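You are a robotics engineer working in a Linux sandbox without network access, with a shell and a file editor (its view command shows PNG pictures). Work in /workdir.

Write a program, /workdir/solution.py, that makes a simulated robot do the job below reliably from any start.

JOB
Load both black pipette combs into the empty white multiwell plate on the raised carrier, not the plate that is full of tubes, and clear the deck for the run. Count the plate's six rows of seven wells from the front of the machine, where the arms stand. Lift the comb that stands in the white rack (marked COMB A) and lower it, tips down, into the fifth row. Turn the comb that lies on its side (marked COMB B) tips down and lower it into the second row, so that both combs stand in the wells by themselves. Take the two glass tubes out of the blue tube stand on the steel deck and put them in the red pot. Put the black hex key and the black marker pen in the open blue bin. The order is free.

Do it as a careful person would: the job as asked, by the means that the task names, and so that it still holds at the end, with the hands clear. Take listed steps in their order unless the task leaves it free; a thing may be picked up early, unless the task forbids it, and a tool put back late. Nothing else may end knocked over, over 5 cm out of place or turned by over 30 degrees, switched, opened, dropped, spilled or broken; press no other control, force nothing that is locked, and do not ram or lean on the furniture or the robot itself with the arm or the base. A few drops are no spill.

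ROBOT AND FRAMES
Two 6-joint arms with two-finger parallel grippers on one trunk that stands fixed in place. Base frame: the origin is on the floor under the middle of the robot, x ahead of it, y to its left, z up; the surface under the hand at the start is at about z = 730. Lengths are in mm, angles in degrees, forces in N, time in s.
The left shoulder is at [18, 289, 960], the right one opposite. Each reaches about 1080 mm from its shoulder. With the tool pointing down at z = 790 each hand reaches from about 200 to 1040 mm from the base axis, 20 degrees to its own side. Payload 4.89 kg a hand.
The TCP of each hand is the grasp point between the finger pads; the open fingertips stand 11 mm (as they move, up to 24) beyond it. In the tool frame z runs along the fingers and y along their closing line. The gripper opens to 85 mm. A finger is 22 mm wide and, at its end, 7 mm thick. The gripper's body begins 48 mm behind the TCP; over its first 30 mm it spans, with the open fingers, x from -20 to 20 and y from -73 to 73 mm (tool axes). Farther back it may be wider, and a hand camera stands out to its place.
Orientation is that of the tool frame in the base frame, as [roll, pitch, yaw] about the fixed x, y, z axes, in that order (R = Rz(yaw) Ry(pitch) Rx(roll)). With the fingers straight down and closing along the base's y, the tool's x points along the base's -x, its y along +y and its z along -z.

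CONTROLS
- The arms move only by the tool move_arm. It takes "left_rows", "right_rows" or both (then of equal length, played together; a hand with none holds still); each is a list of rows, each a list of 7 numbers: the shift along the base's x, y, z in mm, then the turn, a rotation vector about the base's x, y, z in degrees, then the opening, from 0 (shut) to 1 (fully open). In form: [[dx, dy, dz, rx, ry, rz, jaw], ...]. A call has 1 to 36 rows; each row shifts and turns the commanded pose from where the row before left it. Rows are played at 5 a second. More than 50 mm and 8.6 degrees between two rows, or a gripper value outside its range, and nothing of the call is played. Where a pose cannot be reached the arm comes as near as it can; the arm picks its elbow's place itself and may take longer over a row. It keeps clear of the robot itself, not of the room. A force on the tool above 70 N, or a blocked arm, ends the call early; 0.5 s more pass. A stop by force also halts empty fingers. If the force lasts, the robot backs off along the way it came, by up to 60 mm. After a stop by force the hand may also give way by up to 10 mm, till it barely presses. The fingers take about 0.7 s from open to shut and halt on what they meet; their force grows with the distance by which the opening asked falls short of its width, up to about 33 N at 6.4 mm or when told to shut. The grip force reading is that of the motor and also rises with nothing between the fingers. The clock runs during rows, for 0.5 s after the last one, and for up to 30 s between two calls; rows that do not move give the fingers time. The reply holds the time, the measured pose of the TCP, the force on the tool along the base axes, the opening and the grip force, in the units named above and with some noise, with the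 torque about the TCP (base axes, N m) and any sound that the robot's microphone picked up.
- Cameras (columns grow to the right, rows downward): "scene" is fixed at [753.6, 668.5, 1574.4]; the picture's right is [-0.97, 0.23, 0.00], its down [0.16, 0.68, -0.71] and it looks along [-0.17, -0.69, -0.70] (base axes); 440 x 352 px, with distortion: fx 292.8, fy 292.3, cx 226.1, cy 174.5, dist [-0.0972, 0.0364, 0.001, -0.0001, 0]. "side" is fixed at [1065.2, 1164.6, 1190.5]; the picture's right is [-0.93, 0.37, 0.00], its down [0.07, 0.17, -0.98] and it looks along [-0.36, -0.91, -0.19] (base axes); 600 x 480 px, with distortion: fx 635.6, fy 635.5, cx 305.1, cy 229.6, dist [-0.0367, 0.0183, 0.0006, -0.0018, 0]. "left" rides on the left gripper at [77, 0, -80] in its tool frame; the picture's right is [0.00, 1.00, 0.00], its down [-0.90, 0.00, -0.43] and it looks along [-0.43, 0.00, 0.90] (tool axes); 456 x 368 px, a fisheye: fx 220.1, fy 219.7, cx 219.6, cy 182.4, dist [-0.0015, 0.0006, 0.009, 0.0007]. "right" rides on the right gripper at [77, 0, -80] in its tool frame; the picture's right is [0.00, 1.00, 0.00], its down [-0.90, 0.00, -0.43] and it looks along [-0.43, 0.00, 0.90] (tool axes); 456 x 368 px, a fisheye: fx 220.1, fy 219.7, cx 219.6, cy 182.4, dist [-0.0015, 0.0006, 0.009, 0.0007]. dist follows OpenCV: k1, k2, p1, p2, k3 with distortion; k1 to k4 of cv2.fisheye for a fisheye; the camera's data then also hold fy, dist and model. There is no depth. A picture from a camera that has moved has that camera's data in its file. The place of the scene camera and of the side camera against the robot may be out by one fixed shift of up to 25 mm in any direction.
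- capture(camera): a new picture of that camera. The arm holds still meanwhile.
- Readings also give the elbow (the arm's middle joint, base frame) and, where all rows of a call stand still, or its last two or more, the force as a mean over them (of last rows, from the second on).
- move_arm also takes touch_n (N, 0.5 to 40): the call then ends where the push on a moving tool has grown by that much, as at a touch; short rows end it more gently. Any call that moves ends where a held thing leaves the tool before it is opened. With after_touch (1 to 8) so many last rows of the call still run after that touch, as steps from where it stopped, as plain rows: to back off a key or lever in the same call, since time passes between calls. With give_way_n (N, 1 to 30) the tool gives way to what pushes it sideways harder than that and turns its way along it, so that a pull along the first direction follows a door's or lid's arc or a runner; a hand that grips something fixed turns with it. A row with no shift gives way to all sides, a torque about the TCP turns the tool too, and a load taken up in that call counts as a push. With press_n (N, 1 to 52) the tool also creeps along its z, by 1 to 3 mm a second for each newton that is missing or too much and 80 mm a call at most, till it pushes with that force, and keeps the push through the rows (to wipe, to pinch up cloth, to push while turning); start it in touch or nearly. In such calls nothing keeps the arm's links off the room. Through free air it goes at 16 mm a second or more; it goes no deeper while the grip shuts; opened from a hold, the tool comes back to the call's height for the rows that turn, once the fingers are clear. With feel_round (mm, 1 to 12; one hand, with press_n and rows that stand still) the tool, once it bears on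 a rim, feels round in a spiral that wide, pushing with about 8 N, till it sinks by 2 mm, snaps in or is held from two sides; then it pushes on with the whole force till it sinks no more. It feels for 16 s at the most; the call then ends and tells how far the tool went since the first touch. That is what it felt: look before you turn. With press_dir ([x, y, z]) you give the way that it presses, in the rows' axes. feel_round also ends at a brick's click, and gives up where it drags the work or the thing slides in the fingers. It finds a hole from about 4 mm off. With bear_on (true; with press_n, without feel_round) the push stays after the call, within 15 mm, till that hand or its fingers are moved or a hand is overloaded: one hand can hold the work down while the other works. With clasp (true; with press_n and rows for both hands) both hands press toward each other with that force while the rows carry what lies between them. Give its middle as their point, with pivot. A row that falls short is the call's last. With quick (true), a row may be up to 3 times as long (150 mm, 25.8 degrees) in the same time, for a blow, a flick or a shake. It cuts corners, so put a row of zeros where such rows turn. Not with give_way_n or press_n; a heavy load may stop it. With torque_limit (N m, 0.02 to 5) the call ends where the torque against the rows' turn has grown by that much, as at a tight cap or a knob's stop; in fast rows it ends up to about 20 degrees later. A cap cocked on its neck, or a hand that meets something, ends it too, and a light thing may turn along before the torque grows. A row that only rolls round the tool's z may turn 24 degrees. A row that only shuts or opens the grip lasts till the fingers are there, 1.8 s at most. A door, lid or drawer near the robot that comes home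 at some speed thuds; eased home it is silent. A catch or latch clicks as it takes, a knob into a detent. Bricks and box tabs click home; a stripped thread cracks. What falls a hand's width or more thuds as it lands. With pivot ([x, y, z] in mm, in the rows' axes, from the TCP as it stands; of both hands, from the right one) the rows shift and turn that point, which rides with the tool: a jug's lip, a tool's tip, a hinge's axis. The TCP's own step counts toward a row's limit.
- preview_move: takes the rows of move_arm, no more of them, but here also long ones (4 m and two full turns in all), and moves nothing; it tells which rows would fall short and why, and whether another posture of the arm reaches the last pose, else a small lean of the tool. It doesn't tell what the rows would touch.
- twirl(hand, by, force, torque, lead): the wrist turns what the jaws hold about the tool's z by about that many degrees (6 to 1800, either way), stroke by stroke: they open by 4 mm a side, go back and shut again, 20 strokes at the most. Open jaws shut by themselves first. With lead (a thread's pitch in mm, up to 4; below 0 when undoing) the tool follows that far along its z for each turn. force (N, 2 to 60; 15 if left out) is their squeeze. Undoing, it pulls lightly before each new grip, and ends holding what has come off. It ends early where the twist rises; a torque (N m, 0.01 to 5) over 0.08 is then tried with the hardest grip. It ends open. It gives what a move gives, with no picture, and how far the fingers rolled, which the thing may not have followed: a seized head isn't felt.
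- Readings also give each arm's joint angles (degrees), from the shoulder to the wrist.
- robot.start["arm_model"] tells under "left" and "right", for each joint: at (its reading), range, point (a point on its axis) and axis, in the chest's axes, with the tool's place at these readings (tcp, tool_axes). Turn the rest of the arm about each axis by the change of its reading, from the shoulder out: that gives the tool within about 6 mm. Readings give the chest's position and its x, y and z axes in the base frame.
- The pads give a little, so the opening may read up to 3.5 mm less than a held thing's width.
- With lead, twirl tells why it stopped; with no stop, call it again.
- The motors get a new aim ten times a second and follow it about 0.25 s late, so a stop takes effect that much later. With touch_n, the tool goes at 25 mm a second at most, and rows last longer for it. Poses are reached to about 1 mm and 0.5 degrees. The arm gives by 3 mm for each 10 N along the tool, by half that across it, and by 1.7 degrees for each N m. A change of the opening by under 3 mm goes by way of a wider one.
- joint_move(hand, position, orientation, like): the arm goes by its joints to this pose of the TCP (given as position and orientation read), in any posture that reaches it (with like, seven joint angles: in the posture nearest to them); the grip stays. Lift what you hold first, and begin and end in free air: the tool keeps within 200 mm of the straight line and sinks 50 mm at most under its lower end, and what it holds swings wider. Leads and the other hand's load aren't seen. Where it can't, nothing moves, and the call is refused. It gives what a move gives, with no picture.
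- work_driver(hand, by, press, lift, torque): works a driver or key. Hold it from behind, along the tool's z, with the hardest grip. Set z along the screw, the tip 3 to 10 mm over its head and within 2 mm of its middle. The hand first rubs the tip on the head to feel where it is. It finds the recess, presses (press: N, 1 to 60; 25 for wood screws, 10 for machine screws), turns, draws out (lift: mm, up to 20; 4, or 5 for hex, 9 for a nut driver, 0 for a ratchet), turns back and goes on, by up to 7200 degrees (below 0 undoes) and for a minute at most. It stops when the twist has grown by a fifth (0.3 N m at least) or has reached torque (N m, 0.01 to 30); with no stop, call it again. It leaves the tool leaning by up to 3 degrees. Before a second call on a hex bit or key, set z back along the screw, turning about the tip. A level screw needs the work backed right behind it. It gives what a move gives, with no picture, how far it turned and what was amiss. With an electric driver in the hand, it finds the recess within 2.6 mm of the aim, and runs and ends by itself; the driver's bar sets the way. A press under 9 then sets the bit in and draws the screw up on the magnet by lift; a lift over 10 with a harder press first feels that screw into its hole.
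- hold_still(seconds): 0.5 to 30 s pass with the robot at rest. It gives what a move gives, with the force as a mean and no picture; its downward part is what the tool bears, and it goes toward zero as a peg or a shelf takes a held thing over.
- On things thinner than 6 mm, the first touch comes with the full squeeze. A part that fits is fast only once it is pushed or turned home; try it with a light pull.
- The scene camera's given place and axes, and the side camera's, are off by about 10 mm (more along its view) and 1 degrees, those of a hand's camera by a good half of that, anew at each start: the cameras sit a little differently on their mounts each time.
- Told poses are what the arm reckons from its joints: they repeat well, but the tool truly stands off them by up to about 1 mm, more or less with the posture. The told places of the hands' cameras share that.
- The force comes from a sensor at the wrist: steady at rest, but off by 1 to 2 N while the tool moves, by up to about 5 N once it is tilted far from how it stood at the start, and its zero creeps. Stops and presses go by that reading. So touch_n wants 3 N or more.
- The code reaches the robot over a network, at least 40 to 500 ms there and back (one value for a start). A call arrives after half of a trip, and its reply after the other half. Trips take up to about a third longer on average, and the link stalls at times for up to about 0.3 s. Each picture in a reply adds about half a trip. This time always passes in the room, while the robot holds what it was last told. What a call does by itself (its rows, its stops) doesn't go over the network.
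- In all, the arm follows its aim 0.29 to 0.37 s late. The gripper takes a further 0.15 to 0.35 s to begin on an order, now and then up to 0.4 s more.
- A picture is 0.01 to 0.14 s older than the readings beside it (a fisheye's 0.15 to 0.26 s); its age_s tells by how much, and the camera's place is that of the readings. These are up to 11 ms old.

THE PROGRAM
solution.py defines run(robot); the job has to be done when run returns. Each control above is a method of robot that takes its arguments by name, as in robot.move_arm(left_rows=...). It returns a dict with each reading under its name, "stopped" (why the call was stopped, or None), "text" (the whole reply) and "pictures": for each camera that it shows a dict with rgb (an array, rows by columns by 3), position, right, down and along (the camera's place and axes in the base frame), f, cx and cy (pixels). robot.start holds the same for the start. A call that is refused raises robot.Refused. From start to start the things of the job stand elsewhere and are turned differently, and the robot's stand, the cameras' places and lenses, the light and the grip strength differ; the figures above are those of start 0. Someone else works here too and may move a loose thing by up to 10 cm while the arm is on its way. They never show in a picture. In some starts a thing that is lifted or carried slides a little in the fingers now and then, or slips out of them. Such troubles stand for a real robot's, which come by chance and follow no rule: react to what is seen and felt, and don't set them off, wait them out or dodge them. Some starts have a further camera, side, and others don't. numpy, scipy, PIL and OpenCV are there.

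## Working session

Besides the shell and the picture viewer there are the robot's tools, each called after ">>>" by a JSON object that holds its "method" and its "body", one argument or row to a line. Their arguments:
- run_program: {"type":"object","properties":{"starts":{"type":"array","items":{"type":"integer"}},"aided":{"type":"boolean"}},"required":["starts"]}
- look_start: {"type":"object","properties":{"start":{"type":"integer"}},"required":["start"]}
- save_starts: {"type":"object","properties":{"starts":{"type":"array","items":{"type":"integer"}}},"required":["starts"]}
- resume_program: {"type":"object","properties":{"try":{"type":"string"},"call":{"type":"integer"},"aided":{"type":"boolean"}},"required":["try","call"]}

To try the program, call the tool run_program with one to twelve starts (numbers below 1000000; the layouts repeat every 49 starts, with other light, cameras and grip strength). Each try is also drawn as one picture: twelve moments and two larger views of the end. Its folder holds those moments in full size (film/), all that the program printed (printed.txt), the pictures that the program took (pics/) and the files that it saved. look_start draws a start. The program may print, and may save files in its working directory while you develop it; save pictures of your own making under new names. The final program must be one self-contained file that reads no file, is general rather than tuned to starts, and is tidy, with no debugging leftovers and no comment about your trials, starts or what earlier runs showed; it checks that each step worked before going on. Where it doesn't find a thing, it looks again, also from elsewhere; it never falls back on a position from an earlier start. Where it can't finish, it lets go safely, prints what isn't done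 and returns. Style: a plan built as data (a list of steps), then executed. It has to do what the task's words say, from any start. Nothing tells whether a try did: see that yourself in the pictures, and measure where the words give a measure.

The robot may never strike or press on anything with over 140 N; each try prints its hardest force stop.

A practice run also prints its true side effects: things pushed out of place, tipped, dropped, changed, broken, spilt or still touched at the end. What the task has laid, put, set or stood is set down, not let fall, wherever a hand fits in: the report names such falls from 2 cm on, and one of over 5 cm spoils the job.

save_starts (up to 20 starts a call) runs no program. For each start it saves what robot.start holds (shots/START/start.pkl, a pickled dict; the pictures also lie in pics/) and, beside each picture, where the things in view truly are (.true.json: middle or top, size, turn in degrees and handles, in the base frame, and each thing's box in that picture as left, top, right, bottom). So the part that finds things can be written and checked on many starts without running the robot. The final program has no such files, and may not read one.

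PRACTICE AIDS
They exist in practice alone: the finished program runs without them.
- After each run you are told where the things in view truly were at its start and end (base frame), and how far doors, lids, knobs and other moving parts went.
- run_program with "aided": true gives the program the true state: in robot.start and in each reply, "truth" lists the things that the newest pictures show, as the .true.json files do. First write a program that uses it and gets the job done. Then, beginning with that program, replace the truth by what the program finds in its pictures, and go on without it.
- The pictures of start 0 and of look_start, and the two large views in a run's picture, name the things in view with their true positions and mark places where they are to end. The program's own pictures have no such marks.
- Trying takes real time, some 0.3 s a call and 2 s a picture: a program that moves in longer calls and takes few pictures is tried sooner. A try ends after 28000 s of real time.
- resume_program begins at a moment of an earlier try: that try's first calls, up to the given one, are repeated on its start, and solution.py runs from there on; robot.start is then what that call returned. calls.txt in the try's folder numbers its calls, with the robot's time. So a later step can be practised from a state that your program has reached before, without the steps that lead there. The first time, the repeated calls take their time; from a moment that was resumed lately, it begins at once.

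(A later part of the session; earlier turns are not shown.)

```bash
cd /workdir && cat src/p0_head.py src/p1_arm.py
```

```text
"""Load two pipette combs into the empty multiwell plate and clear the deck.

Lengths are in mm, angles in degrees, poses are 4x4 matrices in the base frame.
Everything is found with the two hand cameras, which first calibrate themselves
on the wells of the plate and on the holes of the comb rack.
"""
import itertools

import cv2
import numpy as np
from scipy.optimize import least_squares
from scipy.spatial.transform import Rotation

DECK = 730.0
X, Y, Z = np.eye(3)


class Failed(Exception):
    """A step did not work out; it may be tried again."""


class Lost(Failed):
    """A thing has been searched for everywhere in vain."""


# ---------------------------------------------------------------- geometry

def shift(*xyz):
    pose = np.eye(4)
    pose[:3, 3] = np.hstack(xyz)
    return pose


def turn(axis, degrees=1.0):
    pose = np.eye(4)
    pose[:3, :3] = cv2.Rodrigues(np.radians(degrees) * np.asarray(axis, float))[0]
    return pose


def placed(x, y, z, yaw):
    return shift(x, y, z) @ turn(Z, yaw)


def inverse(pose):
    return np.linalg.inv(pose)


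def apply(pose, points):
    return np.asarray(points, float) @ pose[:3, :3].T + pose[:3, 3]


def apply_each(poses, points):
    return np.asarray(points, float) @ poses[:, :3, :3].transpose(0, 2, 1) + poses[:, None, :3, 3]


def unit(vectors):
    return vectors / np.maximum(np.linalg.norm(vectors, axis=-1, keepdims=True), 1e-9)


def bearing(vector):
    return float(np.degrees(np.arctan2(vector[1], vector[0])))


def angle_between(a, b):
    return float(np.degrees(np.arccos(np.clip(unit(a) @ unit(b), -1, 1))))


def tilt(pose):
    return angle_between(pose[:3, 2], Z)


def lifted(pose, height):
    return shift(0, 0, height) @ pose


def backed(pose, distance):
    return pose @ shift(0, 0, -distance)


def turned(pose, point, axis, degrees):
    """A pose after a turn about an axis through a point."""
    return shift(point) @ turn(axis, degrees) @ shift(-np.asarray(point)) @ pose


def change(a, b):
    """The shift and the rotation vector, in base axes, that lead from pose a to pose b."""
    rotation = Rotation.from_matrix(b[:3, :3] @ a[:3, :3].T)
    return np.r_[b[:3, 3] - a[:3, 3], rotation.as_rotvec(degrees=True)]


def apart(a, b):
    """Distance and angle between two poses."""
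    step = change(a, b)
    return np.linalg.norm(step[:3]), np.linalg.norm(step[3:])


def blend(a, b, part):
    step = change(a, b) * part
    pose = turn(step[3:]) @ a
    pose[:3, 3] = a[:3, 3] + step[:3]
    return pose


def pointing(heading=0.0, lean=0.0, spin=0.0):
    """Tool orientation: fingers down, leaning toward a heading, spun about themselves."""
    return turn(Z, heading) @ turn(Y, -lean) @ turn(Z, spin) @ turn(Y, 180)


def box_points(low, high, spacing):
    """Points on the faces of a box."""
    axes = [np.linspace(a, b, int(np.ceil(abs(b - a) / spacing)) + 1) for a, b in zip(low, high)]
    points = np.stack(np.meshgrid(*axes), -1).reshape(-1, 3)
    return points[(np.isclose(points, low) | np.isclose(points, high)).any(1)]


class Obstacle:
    """A box with rounded upright corners; with a wall thickness it is an open vessel."""

    def __init__(self, pose, low, high, corner=0.0, wall=None):
        low, high = np.array(low, float), np.array(high, float)
        self.into = inverse(pose @ shift((low + high) / 2))
        self.half, self.corner, self.wall = (high - low) / 2, corner, wall

    def distance(self, points):
        out = np.abs(apply(self.into, points)) - self.half
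        flat = self._join(out[:, 0] + self.corner, out[:, 1] + self.corner) - self.corner
        if self.wall:
            flat = np.abs(flat + self.wall / 2) - self.wall / 2
        return self._join(flat, out[:, 2])

    @staticmethod
    def _join(a, b):
        return np.hypot(np.maximum(a, 0), np.maximum(b, 0)) + np.minimum(np.maximum(a, b), 0)

    def hides(self, eye, points):
        """Which points lie behind or inside the box."""
        start, half = apply(self.into, eye), self.half - 0.2 * self.corner * (X + Y)
        run = apply(self.into, points) - start + 1e-9
        near, far = (-half - start) / run, (half - start) / run
        return np.minimum(near, far).max(1).clip(0) < np.maximum(near, far).min(1).clip(max=1)

# ---------------------------------------------------------------- the arms

OPEN = 85.0
LENS = np.array([77.0, 0.0, -80.0])
HAND_BALLS = np.array([[0, 0, -88, 38], [0, 0, -125, 46], [-46, 0, -99, 32],
                       [60, 0, -112, 15], [88, 0, -98, 27]], float)


def fingertip(gap):
    """How far the fingertips stand beyond the TCP at an opening."""
    return 24.0 - 13.0 * (gap / OPEN) ** 2.3


def hand_boxes(gap):
    """Pads, finger links and knuckles as (low, high) boxes in the tool frame."""
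    tip, half = fingertip(gap), gap / 2
    boxes = [((-20, -61 - 0.28 * half, -95), (20, 61 + 0.28 * half, -58)),
             ((-20, -50 - 0.54 * half, -58), (20, 50 + 0.54 * half, tip - 59))]
    for side in (-1, 1):
        boxes.append(((-11, side * half, tip - 38), (11, side * (half + 8), tip)))
        boxes.append(((-18, side * (half - 2), tip - 59), (18, side * (half + 32), tip - 38)))
    return boxes


def viewpoint(target, distance, orientation, down=14.0, aside=0.0):
    """The tool pose that shows a point at these angles from the tool's axis, clear of the fingers."""
    sight = unit(np.array([-np.tan(np.radians(down)), np.tan(np.radians(aside)), 1]))
    return shift(target) @ orientation @ shift(-LENS - distance * sight)


class Chain:
    """Kinematics of one arm."""

    def __init__(self, start, side):
        model = start["arm_model"][side]
        self.used = [i for i, axis in enumerate(model["axis"]) if np.any(axis)]
        chest = shift(start["chest position"])
        self.points = apply(chest, np.array(model["point"])[self.used])
        self.axes = unit(np.array(model["axis"])[self.used])
        self.rest = np.array(model["at"])[self.used]
        self.low, self.high = np.array(model["range"])[self.used].T + np.array([[6.0], [-6.0]])
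        self.low[2], self.low[4], self.high[4] = 15.0, 25.0, 155.0          # clear of the singular postures
        self.tool = chest @ shift(model["tcp"])
        self.tool[:3, :3] = Rotation.from_matrix(np.array(model["tool_axes"]).T).as_matrix()
        self.base = self.points[0]

    def forward(self, joints):
        """Tool pose, and a point and the axis of each joint."""
        pose, points, axes = np.eye(4), [], []
        for point, axis, angle in zip(self.points, self.axes, joints - self.rest):
            points.append(pose[:3, :3] @ point + pose[:3, 3])
            axes.append(pose[:3, :3] @ axis)
            step = turn(axis, angle)
            step[:3, 3] = point - step[:3, :3] @ point
            pose = pose @ step
        return pose @ self.tool, np.array(points), np.array(axes)

    def solve(self, goal, near=None):
        """Joint angles for a pose with the elbow up, or None; with near, those next to it."""
        joints, stalls, least = np.array(self.rest if near is None else near, float), 0, np.inf
        while stalls < 4:
            pose, points, axes = self.forward(joints)
            error = change(pose, goal) * np.r_[1, 1, 1, 3.5, 3.5, 3.5]
            miss = np.linalg.norm(error)
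            stalls, least = stalls + (miss > 0.98 * least), min(least, miss)
            if miss < 0.2:
                if near is None:
                    joints[5] = (joints[5] + 180) % 360 - 180
                return joints if self.low[5] < joints[5] < self.high[5] else None
            jacobian = np.r_[np.radians(np.cross(axes, pose[:3, 3] - points).T), 3.5 * axes.T]
            step = np.linalg.solve(jacobian.T @ jacobian + 0.005 * np.eye(6), jacobian.T @ error)
            joints += step * min(1.0, 25 / np.abs(step[:5]).max())
            joints[:5] = np.clip(joints[:5], self.low[:5], self.high[:5])
        return None

    def links(self, joints):
        """The tool pose, and balls (x, y, z, radius) that amply cover the arm up to the gripper."""
        pose, (_, shoulder, elbow, wrist1, wrist2, flange), _ = self.forward(joints)
        across, along = unit(wrist2 - wrist1), pose[:3, 2]
        wrist3 = flange - 100 * along
        rods = [(shoulder, elbow + 130 * across, 62, 6), (elbow, wrist1, 50, 9),
                (wrist1 - 25 * across, wrist2, 50, 5),
                (wrist2 + 0.25 * (wrist2 - wrist3), wrist3, 50, 4),
                (wrist3 - 25 * along, flange - 20 * along, 48, 4)]
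        return pose, np.vstack([np.c_[np.linspace(a, b, n), np.full(n, r + 8)] for a, b, r, n in rods])


class Held:
    """A thing in the fingers: its pose in the tool frame, and its poses as it left its place."""

    def __init__(self, name, pose, width, way):
        self.name, self.pose, self.width, self.way = name, pose, width, way
        self.free_at = 0.0                  # the tool's height at which it is free of where it is being put

    @property
    def points(self):
        return apply(self.pose, THINGS[self.name].points)


class Arm:
    """One arm with its gripper and camera. Free moves are checked against the known obstacles."""

    def __init__(self, cell, side):
        self.cell, self.side = cell, side
        self.chain = Chain(cell.reading, side)
        self.mount = np.zeros(6)            # where the camera sits, against its given place
        self.opening = OPEN                 # the opening last asked for
        self.held = None
        self._hands = {}

    def read(self, name):
        return np.array(self.cell.reading[f"{self.side}_{name}"], float)

    @property
    def pose(self):
        pose = shift(self.read("position"))
        pose[:3, :3] = Rotation.from_euler("xyz", self.read("orientation"), degrees=True).as_matrix()
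        return pose

    @property
    def joints(self):
        return self.read("joint angles")[self.chain.used]

    @property
    def gap(self):
        return float(self.read("finger_gap"))

    def heading(self, point):
        return bearing(np.asarray(point) - self.chain.base)

    def farther(self, pose, distance):
        """A pose as much farther from the arm's base."""
        return shift(distance * unit((pose[:3, 3] - self.chain.base) * (X + Y))) @ pose

    # -- planning

    def hand(self, gap):
        gap = round(gap)
        if gap not in self._hands:
            points = np.vstack([box_points(low, high, 11) for low, high in hand_boxes(gap)])
            self._hands[gap] = np.r_[np.c_[points, np.zeros(len(points))], HAND_BALLS]
        return self._hands[gap]

    def clearance(self, joints, gap=None, load=None, ignore=()):
        """Least distance of arm, hand and load from the obstacles and from the other arm.

        To ignore the deck lets only the fingers and the load touch it.
        """
        pose, links = self.chain.links(joints)
        hand = self.hand(self.gap if gap is None else gap)
        load = self.held.points if load is None and self.held else load
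        if load is not None:
            hand = np.r_[hand, np.c_[load, np.zeros(len(load))]]
        balls = np.r_[links, np.c_[apply(pose, hand[:, :3]), hand[:, 3]]]
        nearest = [(obstacle.distance(balls[:, :3]) - balls[:, 3]).min()
                   for name, group in self.cell.obstacles.items() if name not in ignore
                   for obstacle in group] + [(balls[:, 2] - balls[:, 3] - DECK)[balls[:, 3] > 0].min()]
        other = self.cell.other(self)
        there, theirs = other.chain.links(other.joints)
        theirs = np.r_[theirs, [np.r_[apply(there, [10, 0, -60]), 100]]]
        ours = np.r_[links, [np.r_[apply(pose, [10, 0, -60]), 100]]]
        between = np.linalg.norm(ours[:, None, :3] - theirs[:, :3], axis=2) - ours[:, 3:] - theirs[:, 3]
        return min(nearest + [between.min() - 20])

    def trace(self, poses, near=None):
        """Joint angles along straight lines through the poses, or None if one is out of reach."""
        path = [self.chain.solve(poses[0], near)]
        for a, b in zip(poses, poses[1:]):
            distance, angle = apart(a, b)
            count = int(max(distance / 25, angle / 8)) + 1
            for k in range(1, count + 1):
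                if path[-1] is None:
                    return None
                path.append(self.chain.solve(blend(a, b, k / count), path[-1]))
        return None if path[-1] is None else path

    def room(self, poses, **options):
        """The least clearance along straight lines through the poses; -inf if out of reach."""
        path = self.trace(poses)
        return -np.inf if path is None else min(self.clearance(q, **options) for q in path)

    def _route(self, goal):
        """Postures to pass through, each leg straight in the joints and clear of all obstacles."""
        start = self.joints
        ends = [self.clearance(start), self.clearance(goal)]

        def free(a, b, margin):
            count = int(np.abs((b - a) * [1, 1, 0.7, 0.4, 0.4, 0.2]).max() / 1.5) + 2
            for part in np.linspace(0, 1, count):
                joints = a + (b - a) * part
                need = min([margin] + [end - 2 + 1.5 * np.abs(joints - q).max()
                                       for end, q in zip(ends, (start, goal))])
                if self.clearance(joints) < need:
                    return False
            return True

        def raised(joints, height, pull):
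            pose = self.chain.forward(joints)[0]
            inward = unit((self.chain.base - pose[:3, 3]) * [1, 1, 0])
            for more in (0, 50, 100, 170, 250):
                above = self.chain.solve(shift((pull + more) * inward + height * Z) @ pose, joints)
                if above is not None:
                    return above
            return joints

        detours = ((70, 0), (30, 70), (150, 0), (120, 120), (250, 30), (250, 160), (350, 60))
        outs, ins = ([joints] + [raised(joints, *detour) for detour in detours] for joints in (start, goal))
        for margin in (20, 8, 2):
            firsts = [k for k, stop in enumerate(outs) if free(start, stop, margin)]
            lasts = [k for k, stop in enumerate(ins) if free(stop, goal, margin)]
            for first, last in sorted(itertools.product(firsts, lasts), key=sum):
                if free(outs[first], ins[last], margin):
                    return [outs[first]] * (first > 0) + [ins[last]] * (last > 0) + [goal]
        raise Failed(f"no free way for the {self.side} arm")

    # -- moving

    def _play(self, poses, settle=0, **options):
        """Play poses as rows. True if a touch that was asked for ended the move."""
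        steps = [change(a, b) for a, b in zip([self.pose] + poses, poses)] + [np.zeros(6)] * settle
        rows = [[float(value) for value in step] + [self.opening / OPEN] for step in steps]
        for first in range(0, len(rows), 36):
            self.cell.reading = self.cell.robot.move_arm(
                **{f"{self.side}_rows": rows[first:first + 36]}, **options)
            stopped = self.cell.reading["stopped"]
            if self.held and ("left the tool" in (stopped or "") or not self.grips(self.held.width)):
                held, self.held = self.held, None
                self.cell.lose(held.name, self.pose @ held.pose)
                raise Failed(f"the {held.name} slipped out of the fingers")
            if stopped and "as much as was asked" in stopped:
                return True
            if stopped:
                raise Failed(stopped)
        return False

    @staticmethod
    def _eased(curve, speed):
        """Poses along curve(0..1), at most speed mm a row, with a soft start and end."""
        marks = [curve(part) for part in np.linspace(0, 1, 9)]
        distance, angle = np.max([apart(a, b) for a, b in zip(marks, marks[1:])], axis=0) * 8
        count = int(max(distance / speed, angle / min(7.5, speed / 4))) + 3
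        pace = np.minimum(np.minimum(np.arange(count), np.arange(count)[::-1]) + 0.5, 2.0)
        return [curve(part) for part in np.cumsum(pace) / pace.sum()]

    def follow(self, curve, speed, settle=0, **options):
        touched = self._play(self._eased(curve, speed), settle, **options)
        if not touched and apart(self.pose, curve(1.0))[0] > 8:
            raise Failed(f"the {self.side} arm fell short")
        return touched

    def line(self, goal, speed=25.0, settle=0):
        start = self.pose
        self.follow(lambda part: blend(start, goal, part), speed, settle)

    def trim(self, goal):
        """Take out what is left between the tool and a pose close by."""
        for _ in range(2):
            distance, angle = apart(self.pose, goal)
            if distance < 1.1 and angle < 0.4:
                break
            self._play([blend(self.pose, goal, 0.5), goal], settle=2)

    def feel(self, goal, force=4.0, speed=4.0):
        """Go straight toward a pose until something is touched; True if it was."""
        start = self.pose
        distance, angle = apart(start, goal)
        count = int(max(distance / speed, angle / 2)) + 1
        return self._play([blend(start, goal, k / count) for k in range(1, count + 1)], touch_n=force)

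    def travel(self, goal, settle=2):
        joints = self.chain.solve(goal)
        if joints is None:
            raise Failed(f"out of reach of the {self.side} arm")
        speed = 28.0 if self.held else 42.0
        route = self._route(joints)
        for count, stop in enumerate(route, 1):
            start, last = self.joints, count == len(route)
            end = goal if last else self.chain.forward(stop)[0]
            self.follow(lambda part: end if part > 0.9999 else
                        self.chain.forward(start + (stop - start) * part)[0],
                        speed, settle * last)

    def stay(self):
        self._play([], settle=3)

    def grip(self, opening):
        self.opening = float(np.clip(opening, 0, OPEN))
        self.stay()

    def grips(self, width):
        """Whether the fingers are halted by a thing of about this width."""
        return max(width - 4.5, self.opening + 1.2) < self.gap < width + 4.0

    def press(self, depth):
        """Bear down on what is being touched, through the give of the arm."""
        self._play([lifted(self.pose, -depth / 2), lifted(self.pose, -depth)], settle=2)

    def look(self):
        picture = self.cell.robot.capture(camera=self.side)["pictures"][self.side]
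        return View(picture, self.mount, self.pose, self.gap)

    def look_from(self, poses):
        """A picture from the first of these poses that can be reached, or None."""
        for pose in poses:
            joints = self.chain.solve(pose)
            if joints is not None and self.clearance(joints) > 25:
                self.travel(pose)
                return self.look()
        return None
```

```bash
cd /workdir && cat src/p2_view.py src/p3_shape.py
```

```text
# ---------------------------------------------------------------- pictures

GREY, RED, BLUE, YELLOW, DETAIL = range(5)
FULL_CONTRAST = np.array([0.25, 0.25, 0.2, 0.06])


def pick(image, pixels):
    """Values of an image between its pixels."""
    count = int(np.prod(pixels.shape[:-1]))
    sheet = np.zeros((count // 256 + 1, 256, 2), np.float32)
    sheet.reshape(-1, 2)[:count] = pixels.reshape(-1, 2)
    values = cv2.remap(image, sheet, None, cv2.INTER_LINEAR, borderMode=cv2.BORDER_REPLICATE)
    return values.reshape((-1,) + image.shape[2:])[:count].reshape(pixels.shape[:-1] + image.shape[2:])


class View:
    """A picture of a fisheye hand camera, with its geometry and colour channels."""

    def __init__(self, picture, mount, tool, gap):
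        self.rgb = np.asarray(picture["rgb"], np.float32)
        self.focal = np.array([picture["f"], picture["fy"]])
        self.centre = np.array([picture["cx"], picture["cy"]])
        self.bend = np.r_[np.asarray(picture["dist"])[::-1], 1.0]
        self.given = shift(apply(tool, LENS))
        axes = np.array([picture["right"], picture["down"], picture["along"]]).T
        self.given[:3, :3] = Rotation.from_matrix(axes).as_matrix()
        self.grey, self.tool, self.gap, self._kept = self.rgb.mean(2), tool, gap, {}
        self.covers = []
        self.remount(mount)

    def remount(self, mount):
        self.camera = self.given @ shift(mount[:3]) @ turn(mount[3:])
        self.eye = self.camera[:3, 3]
        self._kept.pop("field", None)
        return self

    def project(self, points):
        local = (np.asarray(points, float) - self.eye) @ self.camera[:3, :3]
        angle = np.arctan2(np.linalg.norm(local[..., :2], axis=-1), local[..., 2])
        angle = np.minimum(angle, 1.6)
        radius = angle * np.polyval(self.bend, angle ** 2)
        return unit(local[..., :2]) * radius[..., None] * self.focal + self.centre

    def rays(self, pixels):
        flat = (np.asarray(pixels, float) - self.centre) / self.focal
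        radius = angle = np.linalg.norm(flat, axis=-1, keepdims=True)
        for _ in range(10):
            angle = angle - 0.8 * (angle * np.polyval(self.bend, angle ** 2) - radius)
        return np.concatenate([unit(flat) * np.sin(angle), np.cos(angle)], -1) @ self.camera[:3, :3].T

    def on_level(self, pixels, height):
        rays = self.rays(pixels)
        return self.eye + rays * (height - self.eye[2]) / np.minimum(rays[..., 2:], -1e-3)

    def layers(self, blur):
        """Grey, redness, blueness and yellowness of the picture, smoothed."""
        if blur not in self._kept:
            plain = self.rgb[(self.grey > 70) & (self.grey < 225)]
            cast = np.median(plain / plain.mean(1)[:, None], 0)
            unclipped = np.clip((255 - self.rgb.max(2)) / 10, 0, 1)
            red, green, blue = np.moveaxis(self.rgb / cast, 2, 0)
            stack = np.dstack([self.grey, (red - np.maximum(green, blue)).clip(0), (blue - red).clip(0),
                               (np.minimum(red, green) - blue).clip(0) * unclipped])
            self._kept[blur] = cv2.GaussianBlur(stack.astype(np.float32), (0, 0), blur)
        return self._kept[blur]

    @property
    def field(self):
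        """Where the picture shows neither the gripper nor the rim of the lens."""
        if "field" not in self._kept:
            field = np.zeros(self.grey.shape, np.uint8)
            cv2.circle(field, tuple(int(v) for v in self.centre), int(1.04 * self.focal[0]), 1, -1)
            field[[0, 1, -2, -1], :] = field[:, [0, 1, -2, -1]] = 0
            for low, high in hand_boxes(self.gap):
                outline = self.project(apply(self.tool, box_points(low, high, 12)))
                cv2.fillConvexPoly(field, cv2.convexHull(outline.astype(np.int32)), 0)
            self._kept["field"] = cv2.erode(field, np.ones((5, 5), np.uint8))
        return self._kept["field"]

    def shows(self, points):
        """Which points lie in the open field and behind none of the covers."""
        shown = pick(self.field, self.project(points)) > 0
        for cover in self.covers:
            shown &= ~cover.hides(self.eye, points)
        return shown

    def shade(self):
        """The brightness of small dark things as a part of that of their ground."""
        if "shade" not in self._kept:
            disc = cv2.getStructuringElement(cv2.MORPH_ELLIPSE, (27, 27))
            ground = cv2.morphologyEx(cv2.GaussianBlur(self.grey, (0, 0), 1), cv2.MORPH_CLOSE, disc)
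            self._kept["shade"] = self.grey / np.maximum(ground, 1), ground
        return self._kept["shade"]

    def relief(self):
        """The fine detail of the picture, which the bare deck lacks, as a part of the brightness."""
        if "relief" not in self._kept:
            fine, coarse = (cv2.GaussianBlur(np.log(self.grey + 25), (0, 0), blur) for blur in (0.9, 2.1))
            self._kept["relief"] = fine - coarse
        return self._kept["relief"]

    def marks(self, layer):
        """Pixels of a strong colour or of fine detail; for the grey layer, those of small dark things."""
        if layer == DETAIL:
            power = np.sqrt(cv2.GaussianBlur(self.relief() ** 2, (0, 0), 2))
            mask = power > max(0.015, 3 * np.percentile(power[self.field > 0], 25))
        elif layer == GREY:
            mask = cv2.GaussianBlur(self.shade()[0], (0, 0), 0.8) < 0.72
        else:
            smooth = self.layers(1.5)
            mask = smooth[..., layer] > 1.2 * FULL_CONTRAST[layer] * (smooth[..., GREY] + 25)
        return np.argwhere(mask & (self.field > 0))[:, ::-1]

    def dark_spots(self, cut):
        """Middles of the small dark spots that lie on a light ground."""
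        if cut not in self._kept:
            self._kept[cut] = self._spots(cut)
        return self._kept[cut]

    def _spots(self, cut):
        shade, ground = self.shade()
        count, labels, stats, _ = cv2.connectedComponentsWithStats(
            ((shade < cut) & (ground > 90)).astype(np.uint8))
        spots = []
        for label in range(1, count):
            x, y, width, height, area = stats[label]
            if area < 14 or max(width, height) > 27 or min(x, y) < 3 \
                    or x + width > shade.shape[1] - 3 or y + height > shade.shape[0] - 3:
                continue
            patch = np.s_[y - 1:y + height + 1, x - 1:x + width + 1]
            weight = cv2.dilate((labels[patch] == label).astype(np.uint8), np.ones((3, 3))) \
                * np.clip((cut + 0.12 - shade[patch]) / 0.24, 0, 1)
            spots.append([(weight * index).sum() / weight.sum() for index in np.mgrid[patch][::-1]])
        return np.array(spots).reshape(-1, 2)


# ---------------------------------------------------------------- grids of holes

class Grid:
    """Level rows of dark holes. In its frame x counts the rows away from the robot."""

    def __init__(self, rows, row_pitch, heights, cut):
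        self.counts, self.pitch = np.array([rows, 7]), np.array([row_pitch, 28.32])
        self.heights, self.cut = heights, cut
        index = np.array(list(np.ndindex(rows, 7))) - (self.counts - 1) / 2
        self.holes = np.c_[index * self.pitch, np.zeros(len(index))]

    def find(self, view):
        """The pose of the grid if a picture shows it from end to end, else None."""
        rays = view.rays(view.dark_spots(self.cut))
        rays = rays[rays[:, 2] < -0.5]
        spots = (rays[:, 0] + 1j * rays[:, 1]) / -rays[:, 2]
        best = (0.55 * len(self.holes), 0.0, None)
        for origin in spots:
            for neighbour in spots[np.argsort(np.abs(spots - origin))[1:5]]:
                scale = (neighbour - origin) / (1j * self.pitch[1])
                if self.heights[0] < view.eye[2] - 1 / abs(scale) < self.heights[1] and scale.real > 0:
                    best = max(best, self._grow(view, spots, origin, scale), key=lambda b: b[:2])
        return best[2]

    def _grow(self, view, spots, origin, scale):
        """Spread a lattice from one spot: how many spots it takes in, how well, and its pose."""
        for reach in (1, 2, 6):
            local = (spots - origin) / scale
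            index = np.round(np.c_[local.real, local.imag] / self.pitch)
            ideal = (index * self.pitch) @ [1, 1j]
            good = (np.abs(local - ideal) < 4.5) & (np.abs(index) <= np.minimum(reach, self.counts - 1)).all(1)
            if good.sum() < 2:
                return 0, 0.0, None
            (scale, origin), *_ = np.linalg.lstsq(np.c_[ideal, ideal * 0 + 1][good], spots[good], rcond=None)
        index = index[good]
        corners = -np.array(list(np.ndindex(*self.counts)))
        inside = ((index >= corners[:, None]) & (index < corners[:, None] + self.counts)).all(2).sum(1)
        middle = ((corners[inside.argmax()] + (self.counts - 1) / 2) * self.pitch) @ [1, 1j]
        middle = (origin + scale * middle) / abs(scale)
        pose = placed(view.eye[0] + middle.real, view.eye[1] + middle.imag,
                      view.eye[2] - 1 / abs(scale), np.degrees(np.angle(scale)))
        certain = (inside > inside.max() - min(self.counts) / 3).sum() == 1
        return inside.max(), -np.abs(local - ideal)[good].mean(), pose if certain else None

    def match(self, view, pose, gate):
        """The holes that have a dark spot within gate pixels, and those spots."""
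        spots = np.r_[view.dark_spots(self.cut), [[-99.0, -99.0]]]
        distance = np.linalg.norm(view.project(apply(pose, self.holes))[:, None] - spots, axis=2)
        good = distance.min(1) < gate
        return self.holes[good], spots[distance.argmin(1)[good]]

    def calibrate(self, views):
        """The grid's pose and the camera's mount from pictures with differently turned hands."""
        found = [(view, self.find(view.remount(np.zeros(6)))) for view in views]
        found = [(view, pose) for view, pose in found if pose is not None]
        if len(found) < 3:
            raise Failed("too few clear pictures of the holes")
        guess = np.median([np.r_[pose[:3, 3], bearing(pose[:3, 0])] for _, pose in found], axis=0)
        seen = [(view, *self.match(view, pose, 4.0)) for view, pose in found
                if np.linalg.norm(pose[:3, 3] - guess[:3]) < 45]
        unknown = np.r_[guess, np.zeros(6)]

        def errors(values):
            misses = [view.remount(values[4:]).project(apply(placed(*values[:4]), holes)) - spots
                      for view, holes, spots in seen]
            return np.r_[np.concatenate(misses).ravel(), 0.3 * values[4:] / [6, 6, 15, 0.6, 0.6, 0.6]]

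        for gate in (4.0, 2.0, 1.2, None):
            fit = least_squares(errors, unknown, loss="soft_l1", f_scale=0.4)
            unknown = fit.x
            if gate:
                seen = [(view, *self.match(view.remount(unknown[4:]), placed(*unknown[:4]), gate))
                        for view in views]
        if sum(len(holes) > 0.45 * len(self.holes) for _, holes, _ in seen) < 4 or fit.fun.std() > 0.5:
            raise Failed("the pictures of the holes do not agree")
        return placed(*unknown[:4]), unknown[4:]


WELLS = Grid(6, 30.25, (DECK + 150, DECK + 350), 0.5)
RACK_HOLES = Grid(1, 30.0, (DECK + 5, DECK + 90), 0.6)



# ---------------------------------------------------------------- shapes and their edges

# How the outline of a part shows: (layer, sign of inside against outside or 0, weight)
BLACK, WHITE, PLAIN = [(GREY, -1, 1.0)], [(GREY, 1, 1.0)], [(GREY, 0, 1.0)]
GLASS, CREAM = [(GREY, 0, 0.5)], [(GREY, 0, 1.0), (YELLOW, 1, 1.0)]


class Solid:
    """A convex part between two rings of corners."""

    def __init__(self, lower, upper, look, opaque=True, crease=0.5):
        self.corners, self.look, self.opaque, self.crease = np.r_[lower, upper], look, opaque, crease
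        count, middle = len(lower), self.corners.mean(0)
        this, following = np.arange(count), np.roll(np.arange(count), -1)
        faces = [[a, b, b + count] for a, b in zip(this, following)]
        faces = self.corners[faces + [[0, 1, 2], [count, count + 1, count + 2]]]
        normals = unit(np.cross(faces[:, 1] - faces[:, 0], faces[:, 2] - faces[:, 0]))
        self.normals = normals * np.sign(((faces[:, 0] - middle) * normals).sum(1))[:, None]
        self.offsets = (faces[:, 0] * self.normals).sum(1)
        self.ends = self.corners[np.r_[np.c_[this, following], np.c_[this, following] + count,
                                       np.c_[following, following + count]]]
        self.sides = np.c_[np.tile(this, 3), np.r_[this * 0 + count, this * 0 + count + 1, following]]
        self.sharp = self.normals[self.sides].prod(1).sum(1) < 0.75

    def edges(self, eye, spacing):
        """Points on the edges that face an eye, their outward directions and how they show."""
        facing = (self.normals @ eye > self.offsets)[self.sides].sum(1)
        chosen = np.flatnonzero((facing == 1) | ((facing == 2) & self.sharp & (self.crease > 0)))
        runs = self.ends[chosen, 1] - self.ends[chosen, 0]
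        outward = unit(np.cross(runs, self.ends[chosen, 0] - eye))
        outward *= np.sign((outward * self.normals[self.sides[chosen]].sum(1)).sum(1))[:, None]
        sights = self.ends[chosen].mean(1) - eye
        lengths = np.linalg.norm(np.cross(runs, unit(sights)), axis=1) / np.linalg.norm(sights, axis=1)
        passed = np.r_[0, np.cumsum(lengths)]
        marks = np.arange(spacing / 2, passed[-1], spacing)
        edge = np.searchsorted(passed, marks) - 1
        points = self.ends[chosen[edge], 0] + runs[edge] * ((marks - passed[edge]) / lengths[edge])[:, None]
        rows, outline = np.c_[points, outward[edge]], facing[chosen[edge]] == 1
        groups = [(outline, look) for look in self.look] + [(~outline, (GREY, 0, self.crease))]
        return np.vstack([np.c_[rows[mask], np.tile(look, (mask.sum(), 1))] for mask, look in groups])

    def hides(self, eye, points):
        """Which points lie behind or inside this part."""
        start = self.normals @ eye - self.offsets + 0.05
        slope = (points - eye) @ self.normals.T
        cut = -start / np.where(np.abs(slope) < 1e-9, 1e-9, slope)
        enter, leave = np.where(slope < 0, cut, 0).max(1), np.where(slope >= 0, cut, 1).min(1)
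        return enter < leave


def prism(ring, low, high, look, pose=np.eye(4), taper=1.0, **options):
    ring, middle = np.array(ring, float), np.mean(ring, 0)
    lower = np.c_[ring, np.full(len(ring), low)]
    upper = np.c_[middle + (ring - middle) * taper, np.full(len(ring), high)]
    return Solid(apply(pose, lower), apply(pose, upper), look, **options)


def block(low, high, look, **options):
    ring = [(low[0], low[1]), (high[0], low[1]), (high[0], high[1]), (low[0], high[1])]
    return prism(ring, low[2], high[2], look, **options)


def rod(x, y, radius, low, high, look, **options):
    angles = np.radians(np.arange(0, 360, 15))
    return prism(np.c_[np.cos(angles), np.sin(angles)] * radius + [x, y], low, high, look, **options)


def moved(pose, moves, about):
    """A pose after each of some small moves (shift and rotation vector) in the frame given."""
    steps = np.tile(np.eye(4), (len(moves), 1, 1))
    steps[:, :3, :3] = Rotation.from_rotvec(moves[:, 3:], degrees=True).as_matrix()
    steps[:, :3, 3] = moves[:, :3]
    return about @ steps @ inverse(about) @ pose


def best_fit(fits):
    return max(fits, key=lambda fit: fit[0], default=(0.0, None))


class Shape:
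    """Convex parts that can be fitted to the edges in pictures.

    The grain is the size of its features. A slim shape would also fit any line or corner,
    so it has to show all of its four sides. Tones are points that look dark, and points that look light.
    """

    def __init__(self, parts, grain, slim=False, tones=None):
        self.parts, self.grain, self.slim, self.tones = parts, grain, slim, tones
        self.corners = np.vstack([part.corners for part in parts])

    def edges(self, view, pose, spacing=4.0):
        """Rows of point, outward direction, layer, sign and weight in view, and the weight out of it."""
        eye = apply(inverse(pose), view.eye)
        rows = np.vstack([part.edges(eye, spacing / view.focal[0]) for part in self.parts])
        for part in self.parts:
            if part.opaque:
                rows = rows[~part.hides(eye, rows[:, :3] + 0.1 * rows[:, 3:6])]
        shown = view.shows(apply(pose, rows[:, :3]))
        return rows[shown], rows[~shown, 8].sum()

    def coarseness(self, view, pose):
        """The grain in pixels."""
        return self.grain * view.focal[0] / np.linalg.norm(apply(pose, self.corners.mean(0)) - view.eye)

    @staticmethod
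    def _drawn(view, pose, rows):
        pixels = view.project(apply(pose, rows[:, :3]))
        return pixels, unit(view.project(apply(pose, rows[:, :3] + 0.3 * rows[:, 3:6])) - pixels)

    @staticmethod
    def _steps(view, rows, pixels, outward, scale):
        """The step across each edge, signed as expected, and the step that counts as a full one."""
        image = view.layers(0.6 * scale)
        inner, outer = pick(image, pixels - scale * outward), pick(image, pixels + scale * outward)
        layer = rows[:, 6].astype(int)
        step = (inner - outer)[..., np.arange(len(rows)), layer]
        full = FULL_CONTRAST[layer] * ((inner + outer)[..., GREY] / 2 + 25)
        return np.where(rows[:, 7] == 0, np.abs(step), step * rows[:, 7]), full

    def _toned(self, views, trials):
        """How well the pictures show the shape's tones at some poses, from 0 to 1."""
        if self.tones is None or not views:
            return np.ones(len(trials))
        dark, light = (np.median([pick(view.grey, view.project(apply_each(trials, points))) for view in views], (0, 2))
                       for points in self.tones)
        return np.clip(2.2 * (1 - dark / (light + 1)), 0.1, 1)

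    def agreement(self, views, trials, coarse):
        """How well the pictures show the shape's edges at poses close to the first one."""
        total, weight = np.zeros(len(trials)), 1.0
        for view in views:
            scale = np.clip(np.round(2 * coarse * self.coarseness(view, trials[0])) / 2, 1.5, 8)
            rows, unseen = self.edges(view, trials[0], 2.5 * scale)
            pixels = view.project(apply_each(trials, rows[:, :3]))
            step, full = self._steps(view, rows, pixels, self._drawn(view, trials[0], rows)[1], scale)
            total += (np.tanh(step / full) * (pick(view.field, pixels) > 0)) @ rows[:, 8]
            weight += rows[:, 8].sum() + 0.25 * unseen
        return total / weight * self._toned(views, trials)

    def score(self, views, pose):
        """The part of the shape's edges that meets sharp edges in the pictures."""
        met, shown, hidden = np.zeros(4), np.full(4, 0.25), 0.0
        for view in views:
            rows, unseen = self.edges(view, pose, 3.0 if self.slim else 4.0)
            misses, weights = self._misses(view, pose, rows, 2.5)
            side = np.round(np.arctan2(rows[:, 4], rows[:, 3]) * 2 / np.pi).astype(int) % 4
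            met += np.bincount(side, weights * np.exp(-0.5 * (misses / 1.2) ** 2), 4)
            shown += np.bincount(side, rows[:, 8], 4)
            hidden += unseen
        whole = met.sum() / (shown.sum() + 0.25 * hidden)
        return (np.sqrt(whole * (met / shown).min()) if self.slim else whole) * self._toned(views, pose[None])[0]

    def search(self, views, pose, spread, about):
        """(score, pose) of the best fit within about the spread (mm and degrees, in the frame given) of a guess."""
        random, best, width = np.random.default_rng(1), np.zeros(6), np.array(spread, float)
        for coarse in (1.0, 1.0, 0.8, 0.6, 0.5, 0.4, 0.3):
            moves = np.r_[[best], best + width * random.standard_normal((300, 6))]
            value = self.agreement(views, moved(pose, moves, about), coarse)
            value -= 0.002 * ((moves / np.maximum(spread, 1e-6)) ** 2).sum(1)
            leaders = moves[np.argsort(-value)[:10]]
            best, width = leaders[0], 0.35 * width + 0.65 * np.sqrt(((leaders - leaders[0]) ** 2).mean(0))
        poses = [self.refine(views, pose, spread, about, move) for move in (best, np.zeros(6))]
        return best_fit((self.score(views, pose), pose) for pose in poses)

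    def refine(self, views, pose, spread, about, move=np.zeros(6)):
        """Pull the shape's edges onto the nearest edges of the pictures."""
        stiffness = 4 / np.maximum(spread, 1e-3) ** 2
        for reach in (3.5, 3.0, 2.5, 2.0, 2.0, 1.5):
            now, *nudged = moved(pose, move + np.r_[[np.zeros(6)], 0.05 * np.eye(6)], about)
            found = []
            for view in views:
                rows = self.edges(view, now)[0]
                pixels, outward = self._drawn(view, now, rows)
                slopes = [((view.project(apply(trial, rows[:, :3])) - pixels) * outward).sum(1) / 0.05
                          for trial in nudged]
                found.append((np.transpose(slopes), *self._misses(view, now, rows, reach)))
            slopes, misses, weights = map(np.concatenate, zip(*found))
            step = np.zeros(6)
            for _ in range(5):
                trusted = slopes.T * weights / (1 + ((misses - slopes @ step) / (0.4 * reach)) ** 2) ** 2
                step = np.linalg.solve(trusted @ slopes + np.diag(stiffness), trusted @ misses - stiffness * move)
            move = move + step
        return moved(pose, move[None], about)[0]

    def _misses(self, view, pose, rows, reach):
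        """How far outward of each edge point the picture has an edge, and how much that counts."""
        pixels, outward = self._drawn(view, pose, rows)
        offsets = np.arange(-reach - 0.5, reach + 0.6, 0.5)
        step, full = self._steps(view, rows, pixels + offsets[:, None, None] * outward, outward, 1.0)
        offsets, before, middle, after = offsets[1:-1], step[:-2], step[1:-1], step[2:]
        strength = np.tanh(middle / full[1:-1]).clip(0) * (middle >= before) * (middle > after)
        best = (strength * np.exp(-0.5 * (offsets[:, None] / reach) ** 2)).argmax(0), np.arange(len(rows))
        between = 0.25 * (after - before)[best] / np.maximum((2 * middle - before - after)[best], 1e-6)
        return offsets[best[0]] + between.clip(-0.25, 0.25), rows[:, 8] * strength[best] ** 1.5
```

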